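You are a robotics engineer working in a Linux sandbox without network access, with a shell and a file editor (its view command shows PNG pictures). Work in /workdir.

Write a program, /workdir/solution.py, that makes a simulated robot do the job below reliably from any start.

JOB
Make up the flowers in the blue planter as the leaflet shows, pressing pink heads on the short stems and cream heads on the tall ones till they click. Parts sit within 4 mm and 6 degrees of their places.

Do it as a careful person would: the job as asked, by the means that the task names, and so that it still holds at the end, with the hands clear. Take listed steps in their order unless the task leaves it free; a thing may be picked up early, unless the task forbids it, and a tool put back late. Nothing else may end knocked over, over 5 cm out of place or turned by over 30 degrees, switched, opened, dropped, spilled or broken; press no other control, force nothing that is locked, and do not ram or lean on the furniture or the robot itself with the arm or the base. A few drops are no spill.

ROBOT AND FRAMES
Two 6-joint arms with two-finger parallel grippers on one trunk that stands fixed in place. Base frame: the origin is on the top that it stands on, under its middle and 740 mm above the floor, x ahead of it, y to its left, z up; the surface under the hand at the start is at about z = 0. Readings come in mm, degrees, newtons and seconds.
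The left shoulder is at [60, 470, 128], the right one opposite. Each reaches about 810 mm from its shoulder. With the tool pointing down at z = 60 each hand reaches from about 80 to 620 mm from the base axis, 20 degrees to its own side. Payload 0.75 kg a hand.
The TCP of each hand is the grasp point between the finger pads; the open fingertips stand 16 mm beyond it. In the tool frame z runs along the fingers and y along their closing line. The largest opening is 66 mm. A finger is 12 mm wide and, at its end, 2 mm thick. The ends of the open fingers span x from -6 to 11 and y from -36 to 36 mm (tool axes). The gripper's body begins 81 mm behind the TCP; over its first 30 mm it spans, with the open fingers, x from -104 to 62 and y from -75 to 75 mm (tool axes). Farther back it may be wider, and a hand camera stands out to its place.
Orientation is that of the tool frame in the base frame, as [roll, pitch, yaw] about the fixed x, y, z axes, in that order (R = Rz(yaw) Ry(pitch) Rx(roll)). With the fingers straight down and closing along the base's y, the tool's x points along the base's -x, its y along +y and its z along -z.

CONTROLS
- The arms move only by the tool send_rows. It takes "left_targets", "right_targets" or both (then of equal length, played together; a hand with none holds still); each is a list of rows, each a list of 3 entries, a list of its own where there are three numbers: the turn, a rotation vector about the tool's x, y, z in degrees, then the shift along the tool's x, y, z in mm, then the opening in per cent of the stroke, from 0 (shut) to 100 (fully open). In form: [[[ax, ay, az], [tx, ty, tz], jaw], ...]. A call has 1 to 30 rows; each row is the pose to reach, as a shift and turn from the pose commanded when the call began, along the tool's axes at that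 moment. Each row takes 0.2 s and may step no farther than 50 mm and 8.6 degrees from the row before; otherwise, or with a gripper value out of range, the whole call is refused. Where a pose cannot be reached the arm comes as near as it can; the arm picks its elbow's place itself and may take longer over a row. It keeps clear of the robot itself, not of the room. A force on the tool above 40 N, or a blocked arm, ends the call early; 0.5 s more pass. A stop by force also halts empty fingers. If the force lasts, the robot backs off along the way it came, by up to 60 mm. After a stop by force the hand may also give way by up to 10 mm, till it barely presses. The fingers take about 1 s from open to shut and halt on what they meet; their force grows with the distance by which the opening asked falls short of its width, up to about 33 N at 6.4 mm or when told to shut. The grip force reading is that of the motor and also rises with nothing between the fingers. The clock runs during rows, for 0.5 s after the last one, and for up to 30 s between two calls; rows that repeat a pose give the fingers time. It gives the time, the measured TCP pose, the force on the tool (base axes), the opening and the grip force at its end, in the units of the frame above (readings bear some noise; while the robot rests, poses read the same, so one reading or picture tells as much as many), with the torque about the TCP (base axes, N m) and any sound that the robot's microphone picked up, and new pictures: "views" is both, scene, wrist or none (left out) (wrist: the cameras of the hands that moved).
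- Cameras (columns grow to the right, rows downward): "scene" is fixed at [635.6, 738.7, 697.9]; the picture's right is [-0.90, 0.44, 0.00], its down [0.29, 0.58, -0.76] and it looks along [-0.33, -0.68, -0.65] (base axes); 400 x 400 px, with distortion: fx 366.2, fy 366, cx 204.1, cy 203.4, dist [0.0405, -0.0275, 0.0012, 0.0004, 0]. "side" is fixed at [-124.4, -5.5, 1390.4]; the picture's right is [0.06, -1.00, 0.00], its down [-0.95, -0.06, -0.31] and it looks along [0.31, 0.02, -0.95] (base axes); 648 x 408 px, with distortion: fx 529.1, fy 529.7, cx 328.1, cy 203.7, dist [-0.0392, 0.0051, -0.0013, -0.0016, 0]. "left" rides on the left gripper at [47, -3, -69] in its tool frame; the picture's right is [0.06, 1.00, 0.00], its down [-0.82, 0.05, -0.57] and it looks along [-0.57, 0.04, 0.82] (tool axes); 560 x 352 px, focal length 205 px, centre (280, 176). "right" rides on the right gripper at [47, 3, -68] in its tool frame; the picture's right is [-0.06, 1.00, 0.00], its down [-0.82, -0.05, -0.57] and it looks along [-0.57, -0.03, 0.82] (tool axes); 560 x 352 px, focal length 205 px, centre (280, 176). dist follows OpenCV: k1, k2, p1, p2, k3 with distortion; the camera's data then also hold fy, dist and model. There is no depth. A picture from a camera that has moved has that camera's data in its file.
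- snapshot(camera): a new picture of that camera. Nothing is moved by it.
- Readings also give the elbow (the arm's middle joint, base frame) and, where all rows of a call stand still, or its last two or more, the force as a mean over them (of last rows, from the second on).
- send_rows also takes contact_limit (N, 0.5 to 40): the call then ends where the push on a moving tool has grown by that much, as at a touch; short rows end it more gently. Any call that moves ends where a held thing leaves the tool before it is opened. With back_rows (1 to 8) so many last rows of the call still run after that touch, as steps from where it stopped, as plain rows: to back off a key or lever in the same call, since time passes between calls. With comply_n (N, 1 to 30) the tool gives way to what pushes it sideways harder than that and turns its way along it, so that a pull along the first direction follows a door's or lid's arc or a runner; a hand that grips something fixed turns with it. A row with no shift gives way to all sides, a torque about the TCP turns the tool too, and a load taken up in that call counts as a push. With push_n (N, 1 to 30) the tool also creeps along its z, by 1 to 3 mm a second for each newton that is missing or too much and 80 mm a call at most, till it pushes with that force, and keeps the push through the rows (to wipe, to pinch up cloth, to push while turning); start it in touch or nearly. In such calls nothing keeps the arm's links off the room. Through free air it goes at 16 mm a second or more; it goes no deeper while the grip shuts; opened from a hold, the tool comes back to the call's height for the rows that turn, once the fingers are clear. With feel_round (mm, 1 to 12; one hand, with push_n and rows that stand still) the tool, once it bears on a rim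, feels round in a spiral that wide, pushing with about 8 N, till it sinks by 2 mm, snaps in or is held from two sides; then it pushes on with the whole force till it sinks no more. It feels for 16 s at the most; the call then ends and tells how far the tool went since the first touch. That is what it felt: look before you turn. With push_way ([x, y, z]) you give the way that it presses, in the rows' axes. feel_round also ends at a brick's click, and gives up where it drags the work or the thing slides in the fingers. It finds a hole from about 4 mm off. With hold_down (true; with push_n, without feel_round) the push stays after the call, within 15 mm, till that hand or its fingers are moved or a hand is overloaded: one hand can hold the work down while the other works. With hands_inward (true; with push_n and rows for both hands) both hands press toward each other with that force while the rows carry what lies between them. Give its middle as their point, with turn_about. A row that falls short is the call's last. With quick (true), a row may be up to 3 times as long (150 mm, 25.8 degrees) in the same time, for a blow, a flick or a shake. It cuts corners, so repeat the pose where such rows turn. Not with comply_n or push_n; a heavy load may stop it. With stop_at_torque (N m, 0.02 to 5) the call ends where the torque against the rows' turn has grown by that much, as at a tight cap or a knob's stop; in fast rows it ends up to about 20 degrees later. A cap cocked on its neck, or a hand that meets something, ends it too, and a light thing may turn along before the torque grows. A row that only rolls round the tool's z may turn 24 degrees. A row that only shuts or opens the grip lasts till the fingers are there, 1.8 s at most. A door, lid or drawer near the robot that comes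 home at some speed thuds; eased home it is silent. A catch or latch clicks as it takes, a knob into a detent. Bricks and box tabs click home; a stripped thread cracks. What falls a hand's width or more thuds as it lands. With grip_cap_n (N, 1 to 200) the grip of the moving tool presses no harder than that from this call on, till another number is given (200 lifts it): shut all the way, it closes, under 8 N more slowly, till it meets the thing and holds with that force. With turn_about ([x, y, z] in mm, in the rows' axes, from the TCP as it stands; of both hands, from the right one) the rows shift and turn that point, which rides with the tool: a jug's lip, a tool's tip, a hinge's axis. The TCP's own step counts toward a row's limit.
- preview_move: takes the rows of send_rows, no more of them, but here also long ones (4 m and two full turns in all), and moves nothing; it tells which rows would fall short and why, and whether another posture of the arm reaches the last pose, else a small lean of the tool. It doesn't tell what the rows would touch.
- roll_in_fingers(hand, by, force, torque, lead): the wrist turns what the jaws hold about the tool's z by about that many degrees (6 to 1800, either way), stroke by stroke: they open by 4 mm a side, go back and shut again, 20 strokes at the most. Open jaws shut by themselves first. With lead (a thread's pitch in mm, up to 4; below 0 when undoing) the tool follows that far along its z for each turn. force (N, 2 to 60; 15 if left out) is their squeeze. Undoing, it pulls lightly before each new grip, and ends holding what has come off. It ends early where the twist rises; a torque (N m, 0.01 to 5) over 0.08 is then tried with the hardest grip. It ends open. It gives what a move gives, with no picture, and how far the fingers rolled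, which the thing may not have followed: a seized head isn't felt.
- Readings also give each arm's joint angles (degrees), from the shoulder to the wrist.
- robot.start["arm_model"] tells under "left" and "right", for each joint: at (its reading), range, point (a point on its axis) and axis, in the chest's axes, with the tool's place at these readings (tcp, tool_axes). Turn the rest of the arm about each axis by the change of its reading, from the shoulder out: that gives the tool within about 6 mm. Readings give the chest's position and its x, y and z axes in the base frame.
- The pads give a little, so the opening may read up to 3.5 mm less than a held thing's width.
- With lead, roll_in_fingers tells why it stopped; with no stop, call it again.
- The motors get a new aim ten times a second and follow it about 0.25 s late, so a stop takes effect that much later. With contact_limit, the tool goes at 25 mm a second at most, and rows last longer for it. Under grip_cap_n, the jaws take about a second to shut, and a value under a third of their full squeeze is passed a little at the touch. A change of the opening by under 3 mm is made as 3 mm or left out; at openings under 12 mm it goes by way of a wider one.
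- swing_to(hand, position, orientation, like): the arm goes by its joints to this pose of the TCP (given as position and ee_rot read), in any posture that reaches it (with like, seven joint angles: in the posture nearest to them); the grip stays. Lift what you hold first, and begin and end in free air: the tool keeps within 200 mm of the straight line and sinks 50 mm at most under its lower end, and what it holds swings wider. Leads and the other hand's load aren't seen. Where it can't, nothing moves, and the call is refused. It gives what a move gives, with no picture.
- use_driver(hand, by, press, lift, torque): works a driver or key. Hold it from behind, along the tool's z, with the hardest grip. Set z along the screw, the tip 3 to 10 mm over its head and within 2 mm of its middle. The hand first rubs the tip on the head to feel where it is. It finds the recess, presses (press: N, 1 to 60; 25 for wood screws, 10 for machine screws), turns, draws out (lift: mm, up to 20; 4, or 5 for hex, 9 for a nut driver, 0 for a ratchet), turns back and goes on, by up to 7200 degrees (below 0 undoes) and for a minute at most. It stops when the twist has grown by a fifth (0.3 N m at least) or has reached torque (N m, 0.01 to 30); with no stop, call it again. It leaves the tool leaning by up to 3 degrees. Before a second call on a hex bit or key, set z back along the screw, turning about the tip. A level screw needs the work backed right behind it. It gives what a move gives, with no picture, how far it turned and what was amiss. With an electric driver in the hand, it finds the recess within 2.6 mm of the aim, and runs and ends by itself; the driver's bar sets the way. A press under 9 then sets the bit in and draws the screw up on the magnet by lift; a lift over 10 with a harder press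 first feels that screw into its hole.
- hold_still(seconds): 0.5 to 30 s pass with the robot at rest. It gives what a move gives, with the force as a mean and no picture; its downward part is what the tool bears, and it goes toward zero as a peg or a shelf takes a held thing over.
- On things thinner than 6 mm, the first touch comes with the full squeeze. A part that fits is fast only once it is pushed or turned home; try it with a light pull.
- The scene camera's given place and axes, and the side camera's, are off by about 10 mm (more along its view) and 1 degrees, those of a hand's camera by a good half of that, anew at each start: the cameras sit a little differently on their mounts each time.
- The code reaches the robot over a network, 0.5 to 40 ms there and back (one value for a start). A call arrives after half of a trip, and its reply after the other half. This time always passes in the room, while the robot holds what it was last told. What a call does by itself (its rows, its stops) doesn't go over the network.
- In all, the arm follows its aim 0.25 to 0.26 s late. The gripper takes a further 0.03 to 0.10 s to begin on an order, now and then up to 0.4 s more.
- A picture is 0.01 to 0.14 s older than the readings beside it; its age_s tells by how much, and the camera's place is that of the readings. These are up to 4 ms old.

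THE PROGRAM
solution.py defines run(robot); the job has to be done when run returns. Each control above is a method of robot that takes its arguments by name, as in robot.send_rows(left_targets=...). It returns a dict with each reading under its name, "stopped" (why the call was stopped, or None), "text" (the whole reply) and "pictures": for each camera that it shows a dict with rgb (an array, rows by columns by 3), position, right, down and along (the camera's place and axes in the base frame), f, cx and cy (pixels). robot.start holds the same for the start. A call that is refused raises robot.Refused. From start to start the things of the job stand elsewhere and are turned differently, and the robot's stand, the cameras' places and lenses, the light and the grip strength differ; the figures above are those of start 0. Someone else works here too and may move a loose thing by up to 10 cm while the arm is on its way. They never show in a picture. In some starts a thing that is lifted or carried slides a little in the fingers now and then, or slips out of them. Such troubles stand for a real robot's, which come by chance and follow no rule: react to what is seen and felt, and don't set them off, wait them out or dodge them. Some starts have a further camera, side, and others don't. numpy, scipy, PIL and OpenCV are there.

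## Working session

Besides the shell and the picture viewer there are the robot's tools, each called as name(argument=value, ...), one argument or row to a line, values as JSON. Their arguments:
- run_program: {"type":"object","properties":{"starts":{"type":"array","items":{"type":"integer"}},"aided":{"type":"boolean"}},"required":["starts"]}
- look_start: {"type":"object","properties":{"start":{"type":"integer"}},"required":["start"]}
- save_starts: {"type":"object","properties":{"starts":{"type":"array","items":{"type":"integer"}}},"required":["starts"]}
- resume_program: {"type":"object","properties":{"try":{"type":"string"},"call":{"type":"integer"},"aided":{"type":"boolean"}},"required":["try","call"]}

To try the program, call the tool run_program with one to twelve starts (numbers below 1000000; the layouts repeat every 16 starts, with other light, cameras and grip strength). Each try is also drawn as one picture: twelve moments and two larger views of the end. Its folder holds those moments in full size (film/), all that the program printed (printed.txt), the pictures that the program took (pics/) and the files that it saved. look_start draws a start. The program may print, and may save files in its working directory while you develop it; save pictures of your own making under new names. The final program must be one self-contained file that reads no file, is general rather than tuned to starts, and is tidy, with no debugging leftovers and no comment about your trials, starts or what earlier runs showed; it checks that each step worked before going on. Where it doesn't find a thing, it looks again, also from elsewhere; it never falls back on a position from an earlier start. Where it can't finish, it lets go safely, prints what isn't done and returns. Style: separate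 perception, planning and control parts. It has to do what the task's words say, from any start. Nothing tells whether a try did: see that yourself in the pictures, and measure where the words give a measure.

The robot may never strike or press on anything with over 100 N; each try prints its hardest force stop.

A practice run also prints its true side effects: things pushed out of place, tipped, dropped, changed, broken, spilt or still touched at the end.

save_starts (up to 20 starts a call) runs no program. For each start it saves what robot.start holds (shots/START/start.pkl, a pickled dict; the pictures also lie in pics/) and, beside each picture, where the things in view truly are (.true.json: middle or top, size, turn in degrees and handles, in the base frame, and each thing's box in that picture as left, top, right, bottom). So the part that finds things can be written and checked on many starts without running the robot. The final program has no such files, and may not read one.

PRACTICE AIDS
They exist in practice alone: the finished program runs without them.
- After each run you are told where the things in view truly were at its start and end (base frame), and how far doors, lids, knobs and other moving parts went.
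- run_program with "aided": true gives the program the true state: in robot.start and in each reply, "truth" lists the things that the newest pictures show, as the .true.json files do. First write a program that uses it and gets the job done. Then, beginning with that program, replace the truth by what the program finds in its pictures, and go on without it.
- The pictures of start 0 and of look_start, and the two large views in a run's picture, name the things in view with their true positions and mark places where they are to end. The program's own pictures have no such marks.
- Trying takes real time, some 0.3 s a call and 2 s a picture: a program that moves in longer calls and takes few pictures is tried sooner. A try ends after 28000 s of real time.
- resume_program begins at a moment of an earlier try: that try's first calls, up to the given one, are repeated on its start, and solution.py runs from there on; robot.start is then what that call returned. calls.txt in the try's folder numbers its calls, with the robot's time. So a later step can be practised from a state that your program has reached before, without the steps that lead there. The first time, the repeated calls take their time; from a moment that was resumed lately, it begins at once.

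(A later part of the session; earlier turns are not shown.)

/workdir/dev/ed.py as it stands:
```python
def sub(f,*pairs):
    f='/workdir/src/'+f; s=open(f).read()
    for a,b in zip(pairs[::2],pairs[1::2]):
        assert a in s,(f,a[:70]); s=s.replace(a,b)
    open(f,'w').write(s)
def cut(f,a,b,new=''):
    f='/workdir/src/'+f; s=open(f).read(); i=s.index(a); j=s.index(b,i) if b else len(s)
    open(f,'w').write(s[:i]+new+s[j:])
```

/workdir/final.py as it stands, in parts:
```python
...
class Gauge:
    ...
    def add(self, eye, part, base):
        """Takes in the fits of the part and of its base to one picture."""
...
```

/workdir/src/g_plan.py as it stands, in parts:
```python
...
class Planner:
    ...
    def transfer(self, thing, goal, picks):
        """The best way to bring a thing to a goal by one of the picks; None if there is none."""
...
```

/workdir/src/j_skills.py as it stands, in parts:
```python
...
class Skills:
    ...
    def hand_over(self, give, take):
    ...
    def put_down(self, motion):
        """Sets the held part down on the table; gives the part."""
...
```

```bash
cd /workdir; cp -r src bak/src_0435; cat dev/t28.py; cat dev/build.py; cat dev/devlog.py; cat dev/sm.sh; cat src/header.txt
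```

```text
from tools import *
import e_find
ims=[]
for s in map(int,sys.argv[1:]):
    E,V,T,P=load_survey(s); t=time.process_time()
    R=Room(V); t1=time.process_time(); ev=Evidence(V)
    R.things=[b for k in('planter','block') if (b:=find_box(ev,k,WORK_LOW,WORK_HIGH))]+find_small_parts(ev,WORK_LOW,WORK_HIGH,R.may_hold_part); c0=R.covered.copy(); R.mark_out()
    print(s,round(t1-t,1),round(time.process_time()-t1,1),[len(R.of_kind(k)) for k in SHAPES])
    pickle.dump((E,R,T),open(f'/workdir/dev/rooms/room{s}.pkl','wb'))
    im=np.zeros(PLAN.shape,np.uint8); im[c0]=50; im[R.covered]=120; im[R.unknown.apart<0]+=np.uint8([0,0,80]); f=lambda p:((p[...,:2]-PLAN[0,0,:2])/CELL)[...,::-1].astype(np.int32)
    for a in R.sheets: cv2.polylines(im,[cv2.convexHull(f(carry(a.frame,a.half*np.array(list(itertools.product((-1,1),repeat=3))))))],True,(255,255,255))
    if R.rack is not None: cv2.polylines(im,[cv2.convexHull(f(carry(R.rack,RACK_SIZE*lattice([-.5]*3,[.5]*3,1).reshape(-1,3))))],True,(255,0,0))
    for a in R.things: cv2.polylines(im,[cv2.convexHull(f(a.corners))],True,{'pink head':(255,80,160),'cream head':(255,255,120),'planter':(80,140,255),'block':(220,150,60)}.get(a.kind,(0,255,0)))
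    ims.append(im[::-1,::-1][20:215,15:345])
mont(ims,'/workdir/v/a.png',4,1,sys.argv[1:])
"""build.py [dev|final]: writes solution.py (dev stub or the self-contained program)"""
import sys,glob,re
mode=sys.argv[1] if len(sys.argv)>1 else 'final'
if mode=='dev':
    extra=sys.argv[2] if len(sys.argv)>2 else ''
    open('/workdir/solution.py','w').write("import os,sys; os.environ['OMP_NUM_THREADS']='1'; sys.path[:0]=['/workdir/src','/workdir/dev']\nimport devlog\ndef run(robot): devlog.main(robot"+(', '+extra if extra else '')+")\n")
else:
    parts=[]
    for f in sorted(glob.glob('/workdir/src/[a-z]_*.py')):
        L=[l for l in open(f).read().split('\n') if not re.match(r'from [a-z]_\w+ import \*',l) and not l.endswith('# dev')]
        parts.append('\n'.join(L).strip('\n'))
    head=open('/workdir/src/header.txt').read()
    out=head+'\n\n\n'.join(parts)+'\n'
    open('/workdir/final.py','w').write(out)
    if mode=='final': open('/workdir/solution.py','w').write(out)
    print(len(out.split('\n')),'lines; longest',max(map(len,out.split('\n'))))
"""development logging: out.txt, overlay pictures, checkpoints"""
import pickle,time,os,sys
import numpy as np
S=dict(f=None,calls=0,clock=0,n=0,stop=None,show=True,robot=None)
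class Stop(BaseException): pass
def fmt(a):
    if isinstance(a,np.ndarray): return np.array2string(a,precision=1 if np.abs(a).max(initial=0)>1.01 else 2,suppress_small=True,max_line_width=200,separator=' ')
    if isinstance(a,(float,np.floating)): return f'{a:.2f}'.rstrip('0').rstrip('.')
    if isinstance(a,(list,tuple)): return '['+' '.join(map(fmt,a))+']'
    return str(a)
def log(*a,job=None):
    if S['f'] is None: return
    print(S['calls'],*map(fmt,a),*([f"t={S['clock']:.0f} cpu={time.process_time():.0f} mb={__import__('resource').getrusage(0).ru_maxrss//1024}"] if job else []),file=S['f'],flush=True)
    if job:
        r=job.rig.link.robot; job.rig.link.robot=None; rep=job.rig.link.reply; job.rig.link.reply={k:v for k,v in rep.items() if k!='pictures'}
        pickle.dump(job,open(f"job{S['calls']}.pkl",'wb')); job.rig.link.robot=r; job.rig.link.reply=rep
        if S['stop'] and S['stop'](a): raise Stop()
def show(tag,*items):
    if S['f'] is None or not S['show']: return
    import cv2
    from d_fit import outline,find_edges,carry
    from mont import mont
    ims=[]
    for v,frame,fit in items:
        o=list(outline(v,frame,fit.shape,fit.above,fit.screens))
        c=np.vstack([px for _,_,px,_ in o]) if o else np.array([[0,0],[559,351]])
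        m=(c.min(0)+c.max(0))/2; r=max(np.ptp(c,axis=0).max()/2+12,35)
        lo=np.clip(m-r,0,[550,342]).astype(int); hi=np.clip(m+r,lo+8,[560,352]).astype(int); zoom=330/max(hi-lo)
        im=cv2.resize(np.clip(v.rgb[lo[1]:hi[1],lo[0]:hi[0]]*(170/v.model.table_colour),0,255).astype(np.uint8),None,fx=zoom,fy=zoom,interpolation=cv2.INTER_CUBIC)
        for piece,P,px,n in o:
            mm,w=find_edges(v,piece.colour,px,n,1.5)
            for p,ww in zip(px,w): cv2.circle(im,tuple(((p-lo+.5)*zoom).astype(int)),1,(255,255,0) if ww>.5 else (255,0,0),-1)
        im=cv2.copyMakeBorder(im,0,max(0,330-im.shape[0]),0,max(0,330-im.shape[1]),0)[:330,:330].copy()
        cv2.putText(im,f"{S['calls']} {tag} {v.hand[0]} {fit.agreement:.2f}",(3,14),0,.5,(0,255,255)); ims.append(im)
    S['n']+=1
    cv2.imwrite(f"s_{S['calls']:04d}_{S['n']:03d}_{tag}.jpg",np.hstack(ims)[...,::-1])
SKIP=('stops so far','stopped in','left_','right_','chest','text','truth','pictures','clock','arm_model')
class Rec:
    def __init__(s,robot,calls=0):
        s.r=robot; s.start=robot.start; s.Refused=robot.Refused; S['f']=open('out.txt','w'); S['calls']=calls; s.g=open('log.pkl','wb'); s.keep('start',{},robot.start)
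    def keep(s,name,k,r):
        import cv2
        d=dict(r); d['pictures']={h:dict(p,rgb=cv2.imencode('.png',p['rgb'])[1]) for h,p in (r.get('pictures') or {}).items() if h in('left','right')}
        pickle.dump((S['calls'],name,k,d),s.g); s.g.flush()
    def __getattr__(s,name):
        def f(**k):
            r=getattr(s.r,name)(**k); S['calls']+=1; S['clock']=r.get('clock',S['clock']); s.keep(name,k,r)
            ex={k:v for k,v in r.items() if not k.startswith(SKIP) and 'allow' not in k and v}
            if ex: log('   !',name,ex)
            return r
        return f
def final(job):
    from a_geom import inverse,carry,pose,axis_turn,DEG,norm
    from b_parts import HOLES
    r=job.rig.link.robot.snapshot(camera='scene'); T=r.get('truth')
    if not T: return
    T=T['things'] if isinstance(T,dict) else T
    pl=[a for a in T if 'planter' in a['name']]
    if not pl: return
    F=inverse(pose(pl[0]['centre'],axis_turn(2,pl[0]['yaw']*DEG))); H=np.vstack([HOLES,-HOLES]); bad=[]
    for a in T:
        n=a['name']; p=carry(F,np.array(a['centre'],float))
        if 'planter' in n: continue
        z={'block':11,'sprig':47,'short':53,'tall':76.5,'pink':130,'cream':177}[next(k for k in('block','sprig','short','tall','pink','cream',' ') if k in n)] if any(k in n for k in('block','sprig','short','tall','pink','cream')) else None
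        if z is None: continue
        e=norm(p[:2]) if 'block' in n else norm(H[:,:2]-p[:2]).min()
        bad.append(f"{n.split()[0] if 'flower' in n else n.split()[-1]}:{e:.0f},{p[2]-z:.0f},{a['tilt']:.0f}"+'!!'*bool(e>3.5 or abs(p[2]-z)>2 or a['tilt']>5))
    log('TRUTH',' '.join(bad))
def main(robot,resume=None,stop=None,patch=None):
    import k_job,traceback
    S['stop']=stop
    if resume:
        job=pickle.load(open(f'/workdir/runs/{resume[0]}/job{resume[1]}.pkl','rb')); job.rig.link.robot=Rec(robot,resume[1]); job.rig.link.reply={**job.rig.link.reply,**robot.start}
    else: job=k_job.Job(Rec(robot))
    if patch: patch(job)
    try: job.run(); log('END',job=job); final(job)
    except Stop: pass
    except Exception: log('CRASH',traceback.format_exc()); raise
#!/bin/bash
# summary of runs: sm.sh 028
for d in /workdir/runs/$1_start*; do echo "== $(basename $d) $(tail -1 $d/calls.txt 2>/dev/null)"; grep -E "SETBACK|CRASH|Error|missed|feeling|TRUTH|END|handover$|handover |relay|! .*(stopped|reach)" $d/out.txt | grep -v "^[0-9]* handover [0-9]\|PICK" | cut -c1-${2:-170}; done
"""Makes up the flowers in the blue planter as the leaflet shows.

The hand cameras first sweep the table; their pictures calibrate both arms and show where the parts
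and the obstacles are. Each part is then picked up by one hand and led into its place while the other
hand's camera watches. The file goes from geometry and the parts' shapes through perception and
planning to control, and ends with the job's steps.
"""
```

```bash
cd /workdir; cat src/k_job.py src/j_skills.py
```

```text
from j_skills import *
# ======================================================================================
# The job, in the leaflet's order
# ======================================================================================

STEPS = [(kind, hole) for kind, holes in (
    ('block', [None]), ('sprig', [0, 2, 4, 6]), ('short stem', [1, 3, 5]), ('pink head', [1, 3, 5]),
    ('tall stem', [7, 8, 9, 10]), ('cream head', [7, 8, 9, 10])) for hole in holes]
MOST_SETBACKS, MOST_SETBACKS_IN_ALL = 10, 70
# Setbacks, and what pictures without the expected content may cause in the numerical work.
FAULTS = (Setback, ArithmeticError, LookupError, ValueError, cv2.error)
SEARCH_SPOTS = np.array([[x, y, 0] for x in (230, 500) for y in (0, 270, -270, 540)], float)


class Missing(Setback):
    """A part that is needed is not known to be anywhere."""

    def __init__(self, kind):
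        super().__init__(f'no loose {kind} is in sight')
        self.kind = kind


class Job:
    def __init__(self, robot):
        self.rig = Rig(robot)
        self.skills = Skills(self.rig)
        self.done, self.within_reach, self.searched_in_vain, self.setbacks = {}, set(), [], 0

    def loose(self, kind):
        return [thing for thing in self.rig.room.of_kind(kind) if not thing.fitted]

    def place_of(self, kind, hole, done):
        """Where a part belongs; None if what it goes into or onto is not among the steps done."""
        if kind == 'block':
            if not self.loose('planter'):
                raise Missing('planter')
            planter = self.loose('planter')[0]
            for block in self.loose('block'):
                planter.frame = laid_level(planter.frame, pose(planter.at(0), block.frame[:3, :3]))
            return Place(kind, planter, PLANTER_RIM * UP, PLANTER_RIM - PLANTER_FLOOR)
        if 'head' in kind:
            stem = done.get(('short stem' if kind == 'pink head' else 'tall stem', hole))
            return stem and Place(kind, stem, LENGTH[stem.kind] * UP, PEG_LENGTH)
        block = done.get(('block', None))
        return block and Place(kind, block, HOLES[hole] + BLOCK_SIZE[2] * UP, BLOCK_SIZE[2])

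    def in_the_way(self, place):
        """Loose parts that lie in or on the planter, or on the block that is to go into it."""
        boxes = [Solid(box.frame @ pose(LENGTH[box.kind] * UP), [*size[:2] / 2, 14]) for box, size in
                 [(place.base, PLANTER_SIZE - 6)] + [(block, BLOCK_SIZE - 6) for block in self.loose('block')]]
        boxes += [Solid(place.base.frame @ pose(25 * UP), BLOCK_SIZE / 2)]
        return [thing for thing in self.rig.room.things if thing.kind not in ('planter', 'block')
                and (clearance(boxes, thing.balls()[:, :3], 30) - thing.balls()[:, 3]).min() < 0]

    def hemmed_in(self):
        """Loose parts that would be much harder to take in their turn, when more stands in the planter."""
        planner, planned, hemmed = self.rig.planner, dict(self.done), []
        for kind, steps in itertools.groupby(STEPS, lambda step: step[0]):
            for step in steps:
                planned[step] = planned.get(step) or Thing(kind, self.place_of(*step, planned).frame)
            gone = [thing for earlier, _ in planned for thing in self.loose(earlier)]
            added = [part for part in planned.values() if part and not part.fitted]
            for thing in self.loose(kind):
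                if thing not in self.within_reach:
                    later = planner.pick_cost(thing, gone, added)
                    if later > GOOD_COST / 2 and later > planner.pick_cost(thing) + 3:
                        hemmed.append(thing)
                    else:
                        self.within_reach.add(thing)
        return hemmed

    def choose(self, things, goal):
        """The thing that gets to the goal best, and how."""
        planner, options = self.rig.planner, []
        picks = {thing: planner.all_picks(thing) for thing in things}
        for plan in [planner.transfer] * bool(goal) + [planner.best_transfer]:
            options += [(thing, plan(thing, goal, picks[thing])) for thing in things if picks[thing]]
            options = [option for option in options if option[1]]
            if any(transfer.cost < GOOD_COST + 3 for _, transfer in options):
                break
        return min(options, key=lambda option: option[1].cost, default=(None, None))

    @contextlib.contextmanager
    def trying(self, *motions):
        """Has the motions shunned from now on if they end in a setback."""
        try:
            yield
        except Setback:
            self.rig.planner.shun(*motions)
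            raise

    def fetch(self, place):
        """Picks up a part for a place, or first one that has to be moved to a spare place."""
        urgent = self.in_the_way(place) if place.kind == 'block' else self.hemmed_in()
        things = [thing for thing in urgent if thing.kind != place.kind] or urgent or self.loose(place.kind)
        if not things:
            raise Missing(place.kind)
        thing, transfer = self.choose(things, place.goal() if things[0].kind == place.kind else None)
        self.within_reach.update(things if thing is None else [thing])
        if thing is None:
            thing = things[self.rig.chance.integers(len(things))]
            raise Setback(f'no way to take a {thing.kind} was found', thing.middle)
        log('PICK', thing.kind, thing.middle.round(), transfer.pick.hand, round(transfer.pick.cost, 1), round(transfer.cost, 1), 'handover' * bool(transfer.handover), 'relay' * (not transfer.goal.fitted))  # dev
        with self.trying(transfer.pick):
            self.skills.pick(thing, transfer.pick)

    def bring(self, arm, place):
        """Takes the held part a step toward a place, or to the table if it isn't for that; gives it once fitted."""
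        held, skills = arm.held, self.skills
        holding = Motion(arm.hand, Grip(held.kind, inverse(held.frame)), arm.opening, None, 0.0)
        goal = place.goal() if place and held.kind == place.kind else None
        transfer = self.rig.planner.best_transfer(held, goal, [holding])
        if transfer is None:
            raise Setback(f'no way to go on with the {held.kind} was found')
        log('HOLD', held.kind, arm.hand, round(transfer.cost, 1), 'handover' * bool(transfer.handover), 'relay' * (not transfer.goal.fitted))  # dev
        with self.trying(*transfer.handover or [transfer.place]):
            if transfer.handover:
                return skills.hand_over(*transfer.handover)
            if not transfer.goal.fitted:
                return self.within_reach.add(skills.put_down(transfer.place))
            part = skills.fit(place, transfer.place)
        with contextlib.suppress(Setback):
            part.fitted = skills.check_fitted(part, self.rig.other(arm))
        if not part.fitted:
            self.rig.room.things.remove(part)
            raise Setback(f'the {part.kind} is not to be seen in its place', part.middle)
        return part

    def advance(self, place):
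        """Takes the next step toward filling a place; gives the part once it is fitted."""
        for thing in self.loose(place.kind):
            if place.holds(thing) and 'head' not in place.kind:
                return place.settle(thing)
        return self.bring(self.rig.holder, place) if self.rig.holder else self.fetch(place)

    def search(self, kind):
        """Looks for a part, first over all of the table, then from nearer by, spot by spot; false if in vain."""
        if self.searched_in_vain.count(kind) < 2:
            self.rig.survey()
            for spot in SEARCH_SPOTS:
                if not self.loose(kind):
                    self.rig.look_around(spot)
            self.searched_in_vain += [kind] * (not self.loose(kind))
        return bool(self.loose(kind))

    def recover(self, setback):
        """Looks again at where a setback happened; false if there is no use in going on."""
        rig = self.rig
        for arm in rig.arms.values():
            if not arm.held and arm.opening < 15:
                arm.grip(25)
        if isinstance(setback, Missing):
            return self.search(setback.kind)
        if setback.where is not None and not rig.look_around(setback.where):
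            rig.survey()
        return True

    def fill(self, kind, hole):
        """Fits one part, trying again after setbacks; gives the part, or None if it has to give up."""
        self.rig.planner.shunned.clear()
        most, trouble = min(self.setbacks + MOST_SETBACKS, MOST_SETBACKS_IN_ALL), None
        for _ in range(4 * MOST_SETBACKS):
            if self.setbacks >= most:
                break
            try:
                setback, trouble = trouble, None
                if setback and not self.recover(setback):
                    break
                place = self.place_of(kind, hole, self.done)
                part = place and self.advance(place)
                if part or not place:
                    return part
            except FAULTS as fault:
                print(f'{kind}: {fault}')
                log('SETBACK', fault if isinstance(fault, Setback) else 'CRASH ' + __import__('traceback').format_exc())  # dev
                self.setbacks, trouble = self.setbacks + 1, fault if isinstance(fault, Setback) else None
        return None

    def fill_all(self):
        for step in STEPS:
            if not self.done.get(step):
                log('STEP', *step, job=self)  # dev
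                self.done[step] = self.fill(*step)

    def clear_hands(self):
        """Puts down what is still held, and parks both arms."""
        rig = self.rig
        for _ in range(4):
            if rig.holder:
                with contextlib.suppress(*FAULTS):
                    self.bring(rig.holder, None)
        if rig.holder:
            with contextlib.suppress(Setback):
                self.skills.lower_and_release(rig.holder)
        for arm in 2 * list(rig.arms.values()):
            with contextlib.suppress(Setback):
                rig.park(arm)

    def inspect(self):
        """Looks at the arrangement from several sides, and forgets the parts that are seen not to be in it."""
        rig, block = self.rig, self.done.get(('block', None))
        if not block:
            return
        points = carry(block.frame, [[x, 0, z] for x in (-105, 105) for z in (60, 190)])
        views = rig.views_of(Sight(points, (330, 400, 480), (35, 25, 45), rig.room.arrangement()), 3)
        lost = []
        for step, part in self.done.items():
            verdicts = [shows_part(view, part, rig.screens([part])) for view in views if part]
            if not any(verdicts) and verdicts.count(False) > 1:
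                lost.append(step)
        log('INSPECT', lost)  # dev
        for step in lost:
            print(f'{step[0]}: it is no longer to be seen in its place')
            rig.room.things.remove(self.done.pop(step))
        if lost:
            rig.look_around(block.middle, 200)

    def report(self):
        """Prints what isn't done."""
        faults = []
        for kind, hole in STEPS:
            part, name = self.done.get((kind, hole)), kind if hole is None else f'{kind} at hole {hole + 1}'
            if not part or not part.home:
                faults.append(f'{name} ({"pressed on, but no click was heard" if part else "not fitted"})')
        print('Not done: ' + ', '.join(faults) if faults else 'The arrangement is made up.')

    def run(self):
        try:
            if self.rig.planner is None:
                self.rig.first_survey()
            self.fill_all()
            self.clear_hands()
            log('STEP', 'inspect', job=self)  # dev
            self.inspect()
            self.fill_all()
        except FAULTS as fault:
            print(f'Giving up: {fault}')
            log('CRASH', __import__('traceback').format_exc())  # dev
        if self.rig.planner:
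            self.clear_hands()
        self.report()


def run(robot):
    Job(robot).run()
from i_rig import *
# ======================================================================================
# Control: handling the parts
# ======================================================================================

ROD_DEPTH = 25.0
# By family of parts: the ranges and slopes from which to watch one go in, and the spots to be seen round its seat.
WATCH = {'block': ((250, 300, 380, 480), (22, 32, 42), np.array([[x, 0, 5] for x in (-130, -60, 60, 130)])),
         'head': ((135, 165, 210, 280, 380), (10, 2, 20, 32), np.outer([-6, 0, 6, 14], UP)),
         **dict.fromkeys(('sprig', 'stem'), ((165, 200, 260, 340, 450), (33, 24, 45), np.outer([1, 12, 30, 55], UP)))}
# How well (mm) the seat has to be measured before a part is led in.
AIM_WITHIN = {'block': 1.3, 'sprig': 1.2, 'stem': 1.2, 'head': 0.7}


def backed(tool, by):
    return shifted(tool, -by * tool[:3, 2])


def has_slipped(held, grip):
    """Whether a held part sits so differently from a planned grip that the plan no longer holds."""
    slide = carry(inverse(held.frame), GRIP_POINT) - carry(grip.tool, GRIP_POINT)
    return abs(slide[2]) > 6 or held.axis @ grip.tool[2, :3] < np.cos(10 * DEG)


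class Place:
    """Where a part belongs: on a base, at a seat given in the base's frame, sunk in by a depth."""

    def __init__(self, kind, base, seat, depth):
        self.kind, self.base, self.seat, self.depth = kind, base, np.array(seat, float), depth

    @property
    def frame(self):
        return self.base.frame @ pose(self.seat - self.depth * UP)

    def goal(self):
        """A rod is let go part way in, and slides home by itself; the block had better not be turned round."""
        early = self.depth - ROD_DEPTH if self.base.kind == 'block' else 0
        return Goal(shifted(self.frame, early * UP) @ spins_for(self.kind), True,
                    np.array([0, 4]) if self.kind == 'block' else 0)

    def holds(self, part):
        """Whether a part is believed to be in this place."""
        return part.kind == self.kind and part.axis[2] > 0.99 and norm(part.at(0) - self.frame[:3, 3]) < 6

    def settle(self, part):
        """Takes it that a part is in this place."""
        part.frame = laid_level(self.frame, pose(self.frame[:3, 3], part.frame[:3, :3]))
        part.fitted = True
        return part


class Skills:
    """Picks parts up, hands them over, puts them down and fits them; a step that fails raises a setback."""

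    def __init__(self, rig):
        self.rig = rig

    @property
    def room(self):
        return self.rig.room

    @contextlib.contextmanager
    def way_out(self, arm, opening, tool=None):
        """After a setback at close quarters, a hand that holds nothing opens and goes back to a pose."""
        tool = arm.tool if tool is None else tool
        try:
            yield
        except Setback:
            if not arm.held:
                arm.grip(opening)
                arm.go_straight(tool, 8)
            raise

    def confirm(self, arm, thing, reach):
        """Refines where a loose thing is, by the camera of the hand that goes for it; a setback if it isn't there."""
        fit = fit_thing(thing, [arm.look()], reach, 1.0, self.rig.screens([thing]))
        log('confirm', thing.kind, round(fit.agreement, 2), len(fit.hits), fit.moved[:3], fit.moved[3:] / DEG)  # dev
        show('confirm', *[(view, fit.frame, fit) for view in fit.views])  # dev
        if fit.agreement < LEAST_AGREEMENT:
            raise Setback(f'the {thing.kind} is not where it was', thing.middle)
        thing.frame = fit.frame
        thing.settled()

    @staticmethod
    def close_on(arm, thing, grasp, where=None):
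        """Moves in the last bit and shuts the fingers."""
        arm.creep(np.zeros(3), grasp[:3, 3], grasp[:3, 2])
        if (grasp[:3, 3] - arm.tool[:3, 3]) @ grasp[:3, 2] > 4:
            raise Setback(f'the fingers did not get round the {thing.kind}', where)
        part = inverse(arm.tool) @ thing.frame
        arm.grip(0)
        least, most = HELD_WIDTH[family(thing.kind)]
        log('closed', arm.opening, arm.link.reply[arm.hand + '_finger_force'], between_pads(thing.kind, part)[:3, 3], between_pads(thing.kind, part)[:3, 2])  # dev
        if not least < arm.opening < most:
            raise Setback(f'the fingers did not shut on the {thing.kind}', where)
        arm.held = Thing(thing.kind, between_pads(thing.kind, part))

    def pick(self, thing, motion):
        rig, arm = self.rig, self.rig.arms[motion.hand]
        rig.park(rig.other(arm))
        rig.move(arm, motion.postures[0])
        self.confirm(arm, thing, 7)
        arm.grip(motion.opening)
        with self.way_out(arm, motion.opening):
            for back in (30, 9):
                motion = rig.planner.adjusted_pick(thing, motion)
                grasp = arm.model.tool(motion.postures[AT_PART])
                if motion.cost > WORST_COST or pose_gap(grasp, arm.tool)[1] > 35 * DEG:
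                    raise Setback(f'the {thing.kind} lies otherwise than it seemed')
                rig.slide(arm, backed(grasp, back), 8)
                self.confirm(arm, thing, 4)
            self.close_on(arm, thing, grasp, thing.middle)
            self.room.things.remove(thing)
            lifted = arm.go_straight(shifted(arm.tool, PICK_WAY[-1][1] * UP), 8)
            rig.check_hold(arm)
            if not lifted:
                self.let_go(arm)
                raise Setback(f'the {thing.kind} could not be lifted', thing.middle)

    def let_go(self, arm):
        """Opens the fingers; gives the part as it was let go."""
        part, arm.held = Thing(arm.held.kind, arm.tool @ arm.held.frame), None
        arm.grip(OPENING[family(part.kind)][1])
        self.room.things.append(part)
        return part

    @staticmethod
    def draw_back(arm):
        arm.go_straight(backed(arm.tool, PLACE_WAY[-1][0]), 8)

    def hand_over(self, give, take):
        rig = self.rig
        giver, taker = rig.arms[give.hand], rig.arms[take.hand]
        rig.park(taker)
        rig.move(giver, give.postures[-1])
        taker.grip(take.opening)
        rig.move(taker, take.postures[0])
        seen = Thing(giver.held.kind, giver.held.frame)
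        with self.way_out(taker, take.opening):
            for back in (30, 9):
                view = taker.look()
                rig.check_hold(giver)
                fit = find_held(seen, giver.hand, view, rig.screens((), [giver]), False)
                if fit is None:
                    raise Setback(f'the {seen.kind} is not to be seen in the fingers')
                log('handover', round(fit.agreement, 2), len(fit.hits), fit.moved[:3], fit.moved[3:] / DEG)  # dev
                show('handover', (view, giver.tool @ fit.frame, fit))  # dev
                seen.frame, giver.held.frame = fit.frame, between_pads(seen.kind, fit.frame)
                if has_slipped(giver.held, give.grip):
                    raise Setback(f'the {seen.kind} has slipped in the fingers')
                part = Thing(seen.kind, giver.tool @ fit.frame)
                grasps = part.frame @ spins_for(part.kind, 2) @ take.grip.tool
                grasp = min(grasps, key=lambda tool: pose_gap(tool, taker.tool)[1])
                rig.slide(taker, backed(grasp, back), 8)
            self.close_on(taker, part, grasp)
        giver.held = None
        giver.grip(give.opening)
        giver.go_straight(backed(giver.tool, HANDOVER_WAY[0][0]), 8)
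        rig.check_hold(taker)
        rig.park(giver)

    def put_down(self, motion):
        """Sets the held part down on the table; gives the part."""
        rig, arm = self.rig, self.rig.arms[motion.hand]
        rig.park(rig.other(arm))
        rig.move(arm, motion.postures[0])
        down = arm.model.tool(motion.postures[AT_PART])
        with self.way_out(arm, motion.opening):
            rig.slide(arm, shifted(down, 12 * UP), 8)
        arm.creep(np.zeros(3), down[:3, 3] - 2 * UP, -UP, 2.0, 4.0)
        part = self.let_go(arm).settled()
        self.draw_back(arm)
        return part

    def lower_and_release(self, arm):
        """Lets the held part down where the hand is, for want of a better way to be rid of it."""
        start, (centres, radii) = arm.tool, arm.model.balls(arm.q, arm.opening, arm.load)
        arm.go_straight(shifted(start, -(centres[:, 2] - radii - 4).min() * UP), 5, contact_limit=15)
        self.let_go(arm)
        arm.go_straight(start, 8)

    def fit(self, place, motion):
        """Brings the held part to its place and fits it there; gives the part."""
        rig, arm = self.rig, self.rig.arms[motion.hand]
        watcher = rig.other(arm)
        rig.park(watcher)
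        rig.move(arm, motion.postures[0])
        level, home = arm.tool[2, 3], True
        try:
            gauge = self.line_up(arm, watcher, place, motion.grip)
            if place.kind == 'block':
                self.seat_block(arm, place, gauge)
            elif 'head' in place.kind:
                home = self.press_head(arm, watcher, place, gauge)
            else:
                self.insert_rod(arm, gauge)
        except Setback:
            if arm.held:
                arm.go_straight(shifted(arm.tool, max(level - arm.tool[2, 3], 0) * UP), 6)
            else:
                arm.grip(motion.opening)
                self.draw_back(arm)
            raise
        part = place.settle(self.let_go(arm))
        part.home = home
        self.draw_back(arm)
        return part

    def measure(self, arm, watcher, place, gauge):
        """Takes a picture into the gauge; gives which of 'part' and 'base' it failed to show."""
        view, screens = watcher.look(), self.rig.screens([place.base], [arm])
        self.rig.check_hold(arm)
        part = find_held(gauge.part, arm.hand, view, screens + gauge.base.solids(), True)
        held = Thing(place.kind, arm.tool @ (part or gauge.part).frame)
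        base = find_base(gauge.base, place.seat, view, screens + held.solids())
        log('gauge', *[fit and (round(fit.agreement, 2), len(fit.hits), round(fit.end_seen(end), 2)) for fit, end in ((part, 0), (base, place.seat[2]))])  # dev
        show('gauge', (view, held.frame, part or Fit(SHAPES[place.kind], held.frame, [], [1] * 6)), (view, (base or gauge.base).frame, base or Fit(SHAPES[place.base.kind], held.frame, [], [1] * 6)))  # dev
        if part and base:
            gauge.add(view.eye, part, base)
            arm.held.frame = between_pads(place.kind, part.frame)
        return [name for name, fit in (('part', part), ('base', base)) if not fit]

    def line_up(self, arm, watcher, place, grip):
        """Brings the part's foot just above its seat, watched from two sides by the other hand's camera."""
        rig, gauge, unseen = self.rig, Gauge(arm.held, place.base, place.seat), []
        ranges, slopes, spots = WATCH[family(place.kind)]
        seat, spots = carry(place.base.frame, place.seat), carry(place.base.frame, place.seat + spots)
        green = [solid for thing in self.room.things if thing is not place.base
                 and family(thing.kind) in ('sprig', 'stem') for solid in thing.solids()]
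        sight = Sight(spots, ranges, slopes, [place.base], green * (place.kind != 'block'))
        if place.kind == 'block':
            sight.used.append(carry(place.base.frame, 300 * EX))
        for _ in range(5):
            first = gauge.last is None
            sight.points = np.vstack([spots] + [carry(arm.tool, arm.held.at(5))] * first)
            if not rig.turn_to(watcher, sight):
                break
            eye, missing = carry(watcher.tool, watcher.model.mount[:3, 3]), self.measure(arm, watcher, place, gauge)
            if missing:
                unseen += missing
                sight.useless.append(eye)
                if first and unseen.count('base') > 1:
                    break
                continue
            sight.used = [eye] + sight.used * (not first)
            if has_slipped(arm.held, grip):
                raise Setback(f'the {place.kind} has slipped in the fingers')
            if first:
                rig.slide(arm, gauge.over_seat(arm.tool, 24), 8)
                rig.slide(arm, gauge.over_seat(arm.tool, 14), 5)
                if 'head' in place.kind:
                    self.measure(arm, watcher, place, gauge)
            elif gauge.spread < AIM_WITHIN[family(place.kind)]:
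                break
        if gauge.last is None and 'base' in unseen:
            raise Setback(f'the {place.base.kind} is not where it was', seat)
        if gauge.spread > 2 * AIM_WITHIN[family(place.kind)]:
            raise Setback(f'the {place.kind} and its place cannot be seen well')
        drift = (carry(gauge.base.frame, place.seat) - seat) * [0.4, 0.4, 0]
        self.room.move_arrangement(place.base, shifted(place.base.frame, drift))
        rig.slide(arm, gauge.over_seat(arm.tool, 10), 4)
        return gauge

    def find_opening(self, arm, gauge, depth, resistance):
        """Lowers the foot so far into its seat; where it lands on the rim, feels round for the opening."""
        arm.creep(gauge.foot, gauge.goal + 2.5 * UP, -UP, 2.5)
        arm.creep(gauge.foot, gauge.goal - depth * UP, -UP, 1.5, resistance)
        if gauge.depth(arm.tool) < depth - 2:
            log('feeling at', gauge.depth(arm.tool), gauge.goal - carry(arm.tool, gauge.foot))  # dev
            above = gauge.goal + (1.5 - gauge.depth(arm.tool)) * UP
            self.rig.slide(arm, shifted(arm.tool, above + 3 * UP - carry(arm.tool, gauge.foot)), 2)
            arm.creep(gauge.foot, above, -UP, 1.5, resistance)
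            arm.push_down(5, feel_round=5)
        self.rig.check_hold(arm)

    def sink(self, arm, gauge, depth, least):
        """Lowers a part that has entered its seat straight down to a depth, of which it has to reach the least."""
        to_go = depth - gauge.depth(arm.tool)
        if to_go < -4:
            self.rig.slide(arm, shifted(arm.tool, -to_go * UP), 5)
        elif gauge.depth(arm.tool) > 3.5:
            arm.creep(gauge.foot, carry(arm.tool, gauge.foot) - to_go * UP, -UP, 4.5, 8.0)
        log('depth', gauge.depth(arm.tool))  # dev
        self.rig.check_hold(arm)
        if gauge.depth(arm.tool) < least:
            raise Setback(f'the {arm.held.kind} did not go into its place')

    def seat_block(self, arm, place, gauge):
        self.find_opening(arm, gauge, 8, 6.0)
        self.sink(arm, gauge, place.depth + 3, place.depth - 4)

    def insert_rod(self, arm, gauge):
        self.find_opening(arm, gauge, 5, 4.0)
        self.sink(arm, gauge, ROD_DEPTH, ROD_DEPTH - 6)

    def press(self, arm, gauge, least):
        """Presses the head ever harder; true at its click. Gives up if it is held up above the least depth."""
        link, free = self.rig.link, arm.force[2]
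        clicks = link.clicks
        arm.creep(gauge.foot, gauge.goal - 2.5 * UP, -UP, 1.2, 4.0)
        for _ in range(18):
            log('      press', round(arm.force[2] - free, 1), round(gauge.depth(arm.tool), 1))  # dev
            if link.clicks > clicks or arm.force[2] - free > 9 and gauge.depth(arm.tool) < least:
                break
            if not arm.lean(-(4 if arm.force[2] < 34 else 14) * UP):
                break
        return link.clicks > clicks

    def press_head(self, arm, watcher, place, gauge):
        """Presses the head onto its stem; true if it clicked, false if it is on but did not."""
        arm.creep(gauge.foot, gauge.goal + 4.5 * UP, -UP, 2.0)
        self.measure(arm, watcher, place, gauge)
        clicked = self.press(arm, gauge, 1.6)
        if not clicked:
            before = gauge.depth(arm.tool)
            arm.relax()
            if gauge.depth(arm.tool) > before + 1.5:
                clicked = self.press(arm, gauge, 1.6)
        if not clicked:
            arm.relax()
            self.rig.slide(arm, shifted(arm.tool, (gauge.depth(arm.tool) + 14) * UP), 4)
            # Unless the stem's tip shows in its place again, the stem has come up with the head.
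            if self.measure(arm, watcher, place, gauge) == ['base']:
                clicked = self.press(arm, gauge, -np.inf)
        entered = clicked or gauge.depth(arm.tool) > 3
        arm.relax()
        if not entered:
            self.rig.check_hold(arm)
            raise Setback(f'the {place.kind} missed its stem')
        return clicked

    def check_fitted(self, part, watcher):
        """Looks whether a part sits in its place, from a second side if the first doesn't bear that out."""
        rig = self.rig
        screens = rig.screens([part], [rig.other(watcher)])
        view = watcher.look()
        verdicts = [shows_part(view, part, screens)]
        spot = part.at(min(60, LENGTH[part.kind] / 2 + 15))
        sight = Sight(spot[None], (200, 260, 340, 450), (30, 15, 45), [part])
        sight.useless.append(view.eye)
        if not verdicts[0] and rig.turn_to(watcher, sight):
            verdicts.append(shows_part(watcher.look(), part, screens))
        return any(verdicts) or False not in verdicts
```

```bash
cd /workdir; cat src/h_arm.py src/i_rig.py
```

```text
from g_plan import *
# ======================================================================================
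# Control: one arm
# ======================================================================================

ROW_SHIFT, ROW_TURN, ROWS_PER_CALL = 47.0, 8.3 * DEG, 30
JOINT_STIFFNESS = np.array([145, 250, 400, 55, 113, 30]) * 1000.0


class Setback(Exception):
    """A step has not worked; where tells round which point things should be looked at again."""

    def __init__(self, text, where=None):
        super().__init__(text)
        self.where = where


def dead_band(hand, q):
    """The middle and the half width of the lead that each joint's aim needs before the joint moves."""
    _, _, wrist, tool = arm_frames(hand, q)
    reach = (0.6 * wrist[:3, 3] + 0.4 * tool[:3, 3] - shoulder(hand)) @ heading(q[0])
    return (np.array([0, -0.1 - 0.003 * reach, -0.2, 0, -0.05, 0]) * DEG,
            np.array([0.1, 0.1 + 0.0019 * abs(reach), 0.35, 0.2, 0.25, 0.2]) * DEG)


def row_cost(a, b):
    far, angle = pose_gap(a, b)
    return max(far / ROW_SHIFT, angle / ROW_TURN)


class Arm:
    """Moves an arm along paths given in joint readings, leading its soft joints by what they lag."""

    def __init__(self, link, hand):
        self.link, self.model, self.hand = link, link.models[hand], hand
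        self.jaw = 100 * min(self.opening / FULL_OPENING, 1.0)
        self.aim, self.aim_known, self.trust_lead, self.creeping = self.q, False, False, False
        self.held = None

    @property
    def q(self):
        return read_joints(self.link.reply, self.hand)

    @property
    def tool(self):
        return self.model.tool(self.q)

    @property
    def opening(self):
        return self.link.reply[self.hand + '_width']

    @property
    def force(self):
        return np.array(self.link.reply[self.hand + '_force'])

    @property
    def load(self):
        return self.held.balls() if self.held else NO_LOAD

    def solids(self):
        return self.model.solids(self.q, self.opening, self.load)

    def take_up_aim(self):
        """Where the command is not known, as after a stop, commands the pose at which the arm rests."""
        if not self.aim_known:
            aim = self.q + dead_band(self.hand, self.q)[0]
            target = forward(self.hand, aim)
            with contextlib.suppress(Setback):
                self.link.call('swing_to', hand=self.hand, position=target[:3, 3].tolist(),
                               orientation=Rotation.from_matrix(target[:3, :3]).as_euler('xyz', True).tolist())
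                self.aim, self.aim_known, self.trust_lead = aim, True, False

    def lead(self):
        """Where each joint's aim lies in its dead band (-1 to 1), and by how much beyond that band."""
        middle, half = dead_band(self.hand, self.q)
        lead = self.aim - self.q - middle
        side = np.clip(lead / half, -1, 1)
        return side, (lead - side * half) * self.trust_lead

    def aims_for(self, path):
        (side, extra), last, aims = self.lead(), self.q, []
        for q in path:
            side = np.clip(side + (q - last) / (0.05 * DEG), -1, 1)
            extra = extra * np.exp(-np.abs(q - last).max() / (60 * DEG))
            middle, half = dead_band(self.hand, q)
            aims.append(q + middle + side * half + extra)
            last = q
        return aims

    def send(self, aims, **options):
        """Sends joint aims as rows; false if the robot cut them short."""
        steps, self.creeping = [], False
        for before, after in zip([self.aim] + aims, aims):
            count = max(1, int(np.ceil(row_cost(forward(self.hand, before), forward(self.hand, after)))))
            steps += list(np.linspace(before, after, count + 1)[1:])
        for first in range(0, len(steps), ROWS_PER_CALL):
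            part = np.array(steps[first:first + ROWS_PER_CALL])
            rows = [[(turn_vector(row[:3, :3]) / DEG).tolist(), row[:3, 3].tolist(), self.jaw]
                    for row in inverse(forward(self.hand, self.aim)) @ forward(self.hand, part)]
            reply = self.link.call('send_rows', **{self.hand + '_targets': rows}, **options)
            self.aim = part[-1]
            if reply['stopped'] or any('out of reach' in key for key in reply):
                self.aim, self.aim_known = self.q, False
                return False
        return True

    def follow(self, path, **options):
        """One row for each of the path's postures."""
        self.take_up_aim()
        done = self.send(self.aims_for(path), **options)
        self.trust_lead = True
        return done

    def travel(self, corners, pace=0.85):
        """Goes through the postures on straight joint lines, easing in and out of each."""
        path = []
        for a, b in zip([self.q] + list(corners), corners):
            fine = np.linspace(a, b, 25)
            tools = forward(self.hand, fine)
            reached = np.cumsum([0] + [max(row_cost(*pair), np.abs(b - a).max() / (240 * DEG), 1e-6)
                                       for pair in zip(tools, tools[1:])])
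            count = int(np.ceil(reached[-1] / pace)) + 2
            speed = np.minimum(1, 0.35 * np.minimum(np.arange(1, count + 1), np.arange(count, 0, -1)))
            at = np.cumsum(speed) / speed.sum() * reached[-1]
            path += list(np.stack([np.interp(at, reached, joint) for joint in fine.T], 1))
        return self.follow(path)

    def go_straight(self, target, step=12.0, **options):
        """Moves the tool on a straight line by step mm a row; false if that can't be done."""
        path = self.model.joints(pose_line(self.tool, target, step), self.q[4] < 0)
        if not np.all(np.abs(np.diff(np.vstack([self.q, path]), axis=0)) < 30 * DEG):
            return False
        return self.follow(path, **options)

    def nudge(self, shift):
        """Shifts the aim a little."""
        self.take_up_aim()
        return self.send([joints_for(self.hand, shifted(forward(self.hand, self.aim), shift), self.aim[4] < 0)])

    def take_up_slack(self, way):
        """Leads the shoulder and the elbow most of the way through their dead bands, so as to go off along a way."""
        self.take_up_aim()
        q = self.q
        change = joints_for(self.hand, shifted(forward(self.hand, q), way), q[4] < 0) - q
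        toward = np.sign(change) * (np.abs(change) > 0.02 * DEG) * [0, 1, 1, 0, 0, 0]
        slack = toward * np.maximum(0.6 - toward * self.lead()[0], 0) * dead_band(self.hand, q)[1]
        if np.abs(slack).max() > 0.15 * DEG:
            self.send([self.aim + slack])

    def creep(self, point, goal, way, step=3.0, resistance=8.0):
        """Brings a point of the tool frame to a goal along a way, by steps that also take out the sideways error.

        False if it is held up, that is, if it stays where it is while the push grows by more than the resistance.
        """
        if not self.creeping:
            self.take_up_slack(way)
        first = -self.force @ way
        most, reached = first + resistance + 4, (goal - carry(self.tool, point)) @ way
        for _ in range(40):
            miss, push = goal - carry(self.tool, point), -self.force @ way
            ahead = miss @ way
            log('      creep', miss, self.force)  # dev
            if ahead < 0.5:
                self.creeping = True
                return True
            if ahead < reached - 0.6 * step:
                most, reached = min(push, first + 10) + resistance, ahead
            aside = miss - ahead * way
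            pace = step * max(1 / (1 + (norm(aside) / step) ** 4), 0.3)
            if push > most or not self.nudge(0.6 * aside + min(ahead + 0.3, pace) * way):
                break
        return False

    def lean(self, force):
        """Adds to the joints' aims what it takes for the tool to press by so much more without giving way."""
        q = self.q
        slope = (forward(self.hand, q + 1e-5 * np.eye(6))[:, :3, 3] - forward(self.hand, q)[:3, 3]) / 1e-5
        return self.send([self.aim + slope @ force / JOINT_STIFFNESS] * 2)

    def relax(self):
        """Takes back the joints' lead, so that the tool presses on nothing."""
        self.take_up_aim()
        self.send([self.q + dead_band(self.hand, self.q)[0]] * 2)

    def grip(self, opening):
        """Sets the fingers to an opening in mm; 0 shuts them with full force."""
        self.take_up_aim()
        self.jaw = float(np.clip(100 * opening / FULL_OPENING, 0, 100))
        self.send([self.aim] * 3)

    def push_down(self, force, **options):
        """Lets the tool creep downward until it presses with the force."""
        self.take_up_aim()
        way = forward(self.hand, self.aim)[:3, :3].T @ -UP
        self.send([self.aim] * 3, push_n=force, push_way=way.tolist(), **options)
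        self.aim, self.aim_known = self.q, False

    def look(self):
        return View(self.link.models, self.hand, self.link.picture(self.hand))


class Link:
    """The robot, with its latest readings and a count of the clicks that it has heard."""

    def __init__(self, robot):
        self.robot, self.reply, self.clicks = robot, robot.start, 0
        self.models = {hand: ArmModel(hand, robot.start) for hand in SIDE}

    def call(self, name, **arguments):
        try:
            self.reply = getattr(self.robot, name)(**arguments)
        except self.robot.Refused as refusal:
            raise Setback(f'the robot refused a move: {refusal}') from None
        self.clicks += any(word in str(self.reply.get('heard')) for word in ('snap', 'click'))
        return self.reply

    def picture(self, camera):
        self.reply = {**self.reply, **self.robot.snapshot(camera=camera)}
        return self.reply
from h_arm import *
# ======================================================================================
# Control: both arms in the room, and looking about with their cameras
# ======================================================================================

# Postures (of the left arm) from which the cameras see all of the table, high above anything on it.
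SURVEY = np.array([
    [-33, -39, 112, 15, 78, 120], [-68, -16, 92, 25, 77, 121], [-69, 3, 71, 41, 101, 97], [-32, 14, 58, -24, 87, 78],
    [4, 7, 60, 2, 97, 81], [14, -25, 97, 3, 101, 124], [35, -40, 113, -35, 89, 15], [15, -26, 109, -45, 100, -69],
    [46, -24, 108, -47, 92, -111], [98, -23, 108, -43, 101, -85], [65, -16, 102, -40, 76, -107],
    [36, -2, 86, -37, 79, -91], [-22, 25, 51, -50, 99, -78], [-23, 9, 74, -44, 82, -123],
    [-57, -24, 105, -39, 70, -106], [-96, -29, 100, 22, 94, -93], [-112, -34, 111, 40, 92, -70]]) * DEG
RAISE = np.array([0, -14, 4, 0, 0, 0]) * DEG


class Rig:
    """Both arms, and what is known of the room."""

    def __init__(self, robot):
        self.link = Link(robot)
        self.arms = {hand: Arm(self.link, hand) for hand in SIDE}
        self.room = self.planner = None
        self.chance = np.random.default_rng(0)

    @property
    def holder(self):
        return next((arm for arm in self.arms.values() if arm.held), None)

    def other(self, arm):
        return self.arms[OTHER[arm.hand]]

    def check_hold(self, arm):
        """Raises a setback if the arm has lost what it held."""
        if arm.held:
            least, most = HELD_WIDTH[family(arm.held.kind)]
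            if not least < arm.opening < most:
                lost, arm.held = Thing(arm.held.kind, arm.tool @ arm.held.frame), None
                raise Setback(f'the {lost.kind} is not in the fingers', lost.middle)

    def expect(self, arm, done, text):
        self.check_hold(arm)
        if not done:
            raise Setback(f'the {arm.hand} arm was held up {text}')

    def route(self, arm, goal):
        """The corners of a free way to a posture, if need be through the parked one; None if there is none."""
        upright = arm.held.axis if arm.held and arm.held.kind == 'block' else None
        space = self.planner.space(arm.hand, (), self.other(arm).solids())
        way = functools.partial(space.route, opening=arm.opening, load=arm.load, upright=upright)
        corners, parked = way(arm.q, goal), mirrored(arm.hand, PARK)
        if corners is None and not np.allclose(goal, parked):
            onward = way(parked, goal)
            out = onward and way(arm.q, parked)
            corners = out and out + onward
        return corners

    def move(self, arm, goal, corners=None):
        """Takes an arm to a posture by a free way; it goes on where a row merely falls short."""
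        for tries_left in (2, 1, 0):
            if np.abs(arm.q - goal).max() < 1.5 * DEG:
                return
            corners = corners or self.route(arm, goal)
            if corners is None:
                raise Setback(f'the {arm.hand} arm has no free way')
            log('move', arm.hand, (np.array(corners) / DEG).round().astype(int).tolist())  # dev
            done, corners = arm.travel(corners, 0.6 if arm.held else 0.85), None
            log('   off', (arm.q - goal) / DEG)  # dev
            self.expect(arm, done or tries_left and not self.link.reply['stopped'], 'on its way')
            if done:
                return

    def slide(self, arm, tool, step=12.0):
        """Takes the tool to a pose on a straight line."""
        self.expect(arm, arm.go_straight(tool, step), 'on a straight move')

    def park(self, arm):
        self.move(arm, mirrored(arm.hand, PARK))

    def screens(self, skip=(), arms=()):
        """What may hide something from a camera."""
        return (self.room.TRUNK + [solid for thing in self.room.things if thing not in skip for solid in thing.solids()]
                + [solid for arm in arms for solid in arm.model.solids(arm.q, arm.opening)])

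    def turn_to(self, arm, sight):
        """Brings a free hand to where its camera has this sight; false if there is no such place."""
        other = self.other(arm)
        screens = self.screens(sight.skip, [other]) + self.room.sheets
        for posture in self.planner.viewpoints(arm.hand, sight, screens, other.solids(), arm.q):
            corners = self.route(arm, posture)
            if corners:
                if arm.opening < FULL_OPENING - 4:
                    arm.grip(FULL_OPENING)
                self.move(arm, posture, corners)
                log('viewpoint', arm.hand, (carry(arm.tool, arm.model.mount[:3, 3]) - sight.points.mean(0)).round())  # dev
                return True
        return False

    def sweep(self, jitter):
        """Pictures from all the survey postures, each moved at random by about so many degrees."""
        views = []
        for arm in self.arms.values():
            if not arm.held:
                arm.grip(FULL_OPENING)
                for posture in SURVEY:
                    change = self.chance.normal(size=6) * jitter * DEG * [1, 0, 0, 1, 1, 2]
                    self.expect(arm, arm.travel([mirrored(arm.hand, posture + change)]), 'while looking about')
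                    views.append(arm.look())
                self.expect(arm, arm.travel([mirrored(arm.hand, PARK)]), 'while looking about')
        return views

    def first_survey(self):
        """Calibrates the arms by the pictures of a sweep, and finds the room and the parts in them."""
        for arm in self.arms.values():
            self.expect(arm, arm.travel([arm.q + RAISE]), 'while rising')
        for arm in self.arms.values():
            self.expect(arm, arm.travel([mirrored(arm.hand, PARK)]), 'while rising')
        views = self.sweep(0)
        if not Calibration(list(self.link.models.values()), views).fit():
            views += self.sweep(3)
            if not Calibration(list(self.link.models.values()), views).fit():
                raise Setback('the cameras could not be calibrated')
        for hand, model in self.link.models.items():
            model.table_colour = measure_table_colour([view for view in views if view.hand == hand])
        self.room = Room(views)
        self.room.take_in(views, WORK_LOW, WORK_HIGH)
        self.level_on_table(views)
        self.room.mark_out()
        self.planner = Planner(self.link.models, self.room)

    def level_on_table(self, views):
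        """Makes the table the level zero, going by the block, whose height is known."""
        for block in self.room.of_kind('block'):
            height = fit_thing(block, views, 3).frame[2, 3]
            log('table at', height)  # dev
            if block.axis[2] > 0.999 and abs(height) < 8:
                for model in self.link.models.values():
                    model.footing = shifted(model.footing, -height * UP)
                for thing in self.room.things:
                    thing.frame = shifted(thing.frame, -height * UP)
                    thing.settled()

    def take_in(self, views, low, high):
        self.room.take_in(views, low, high, [arm.held.kind for arm in self.arms.values() if arm.held])
        self.room.mark_out()

    def survey(self):
        """Looks over all of the table again."""
        for arm in self.arms.values():
            self.park(arm)
        self.take_in(self.sweep(3), WORK_LOW, WORK_HIGH)

    def views_of(self, sight, most):
        """Pictures from several sides, taken by the free hands, the nearer one first."""
        views, target, slopes = [], sight.points.mean(0), np.array(sight.slopes)
        for arm in self.arms.values():
            self.park(arm)
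        for arm in sorted(self.arms.values(), key=lambda arm: norm(shoulder(arm.hand) - target)):
            for change in (0, -20, 15, -10)[:most // 2 + 1]:
                sight.slopes = slopes + change
                if not arm.held and len(views) < most and self.turn_to(arm, sight):
                    views.append(arm.look())
                    sight.used.append(views[-1].eye)
            self.park(arm)
        return views

    def look_around(self, point, radius=150.0):
        """Looks from several sides at what lies round a point; false if there are too few places to do so from."""
        centre, reach = np.r_[point[:2], 30], np.array([radius, radius, 1e3])
        points = centre + np.vstack([0 * UP, radius / 2 * heading(np.arange(4) * np.pi / 2)])
        views = self.views_of(Sight(points, (270, 330, 400, 480), (60, 48, 72)), 6)
        if len(views) >= 3:
            self.take_in(views, np.maximum(centre - reach, WORK_LOW), np.minimum(centre + reach, WORK_HIGH))
        log('found', [(t.kind, t.middle.round(), t.axis.round(2)) for t in self.room.things if norm(t.middle - centre) < radius * 1.4 and not t.fitted])  # dev
        return len(views) >= 3
```

```bash
cd /workdir/dev; time (python t28.py 0 1 2 3 4 5 6 7 > /tmp/t28a.txt & python t28.py 8 9 10 11 12 13 14 15 > /tmp/t28b.txt; wait); cat /tmp/t28a.txt /tmp/t28b.txt
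```

```text
0 12.1 12.3 [1, 1, 4, 3, 4, 3, 4]
1 9.8 13.1 [1, 1, 4, 3, 4, 3, 4]
2 11.9 12.1 [1, 1, 4, 3, 4, 3, 4]
3 9.4 13.6 [1, 1, 4, 3, 4, 3, 4]
4 9.1 12.2 [1, 1, 4, 3, 4, 3, 4]
5 6.8 10.5 [1, 1, 4, 3, 4, 3, 4]
6 11.6 12.2 [1, 1, 4, 3, 4, 3, 4]
7 8.6 11.6 [1, 1, 4, 3, 4, 3, 4]
8 8.8 12.5 [1, 1, 4, 3, 4, 3, 4]
9 13.1 12.4 [1, 1, 4, 3, 4, 3, 4]
10 11.2 11.2 [1, 1, 4, 3, 4, 3, 4]
11 7.8 11.6 [1, 1, 4, 3, 4, 3, 4]
12 8.4 9.1 [1, 1, 4, 3, 4, 3, 4]
13 11.2 7.8 [1, 1, 4, 3, 4, 3, 4]
14 10.9 12.4 [1, 1, 4, 3, 4, 3, 4]
15 8.7 12.5 [1, 1, 4, 3, 4, 3, 4]
real	3m1.181s
user	5m47.256s
sys	0m2.622s
```

```bash
cd /workdir/dev; python - <<'E'
from ed import *
sub('k_job.py',"""                return self.within_reach.add(skills.put_down(transfer.place))
""","""                self.within_reach.add(skills.put_down(transfer.place))
                return None
""","""                return skills.hand_over(*transfer.handover)
""","""                skills.hand_over(*transfer.handover)
                return None
""")
E
sed -n 82,100p ../src/k_job.py; python build.py dev; free -m; nproc
```

```text
    @contextlib.contextmanager
    def trying(self, *motions):
        """Has the motions shunned from now on if they end in a setback."""
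        try:
            yield
        except Setback:
            self.rig.planner.shun(*motions)
            raise

    def fetch(self, place):
        """Picks up a part for a place, or first one that has to be moved to a spare place."""
        urgent = self.in_the_way(place) if place.kind == 'block' else self.hemmed_in()
        things = [thing for thing in urgent if thing.kind != place.kind] or urgent or self.loose(place.kind)
        if not things:
            raise Missing(place.kind)
        thing, transfer = self.choose(things, place.goal() if things[0].kind == place.kind else None)
        self.within_reach.update(things if thing is None else [thing])
        if thing is None:
               total        used        free      shared  buff/cache   available
Mem:            3984         349        3132          13         733        3635
Swap:              0           0           0
2
```

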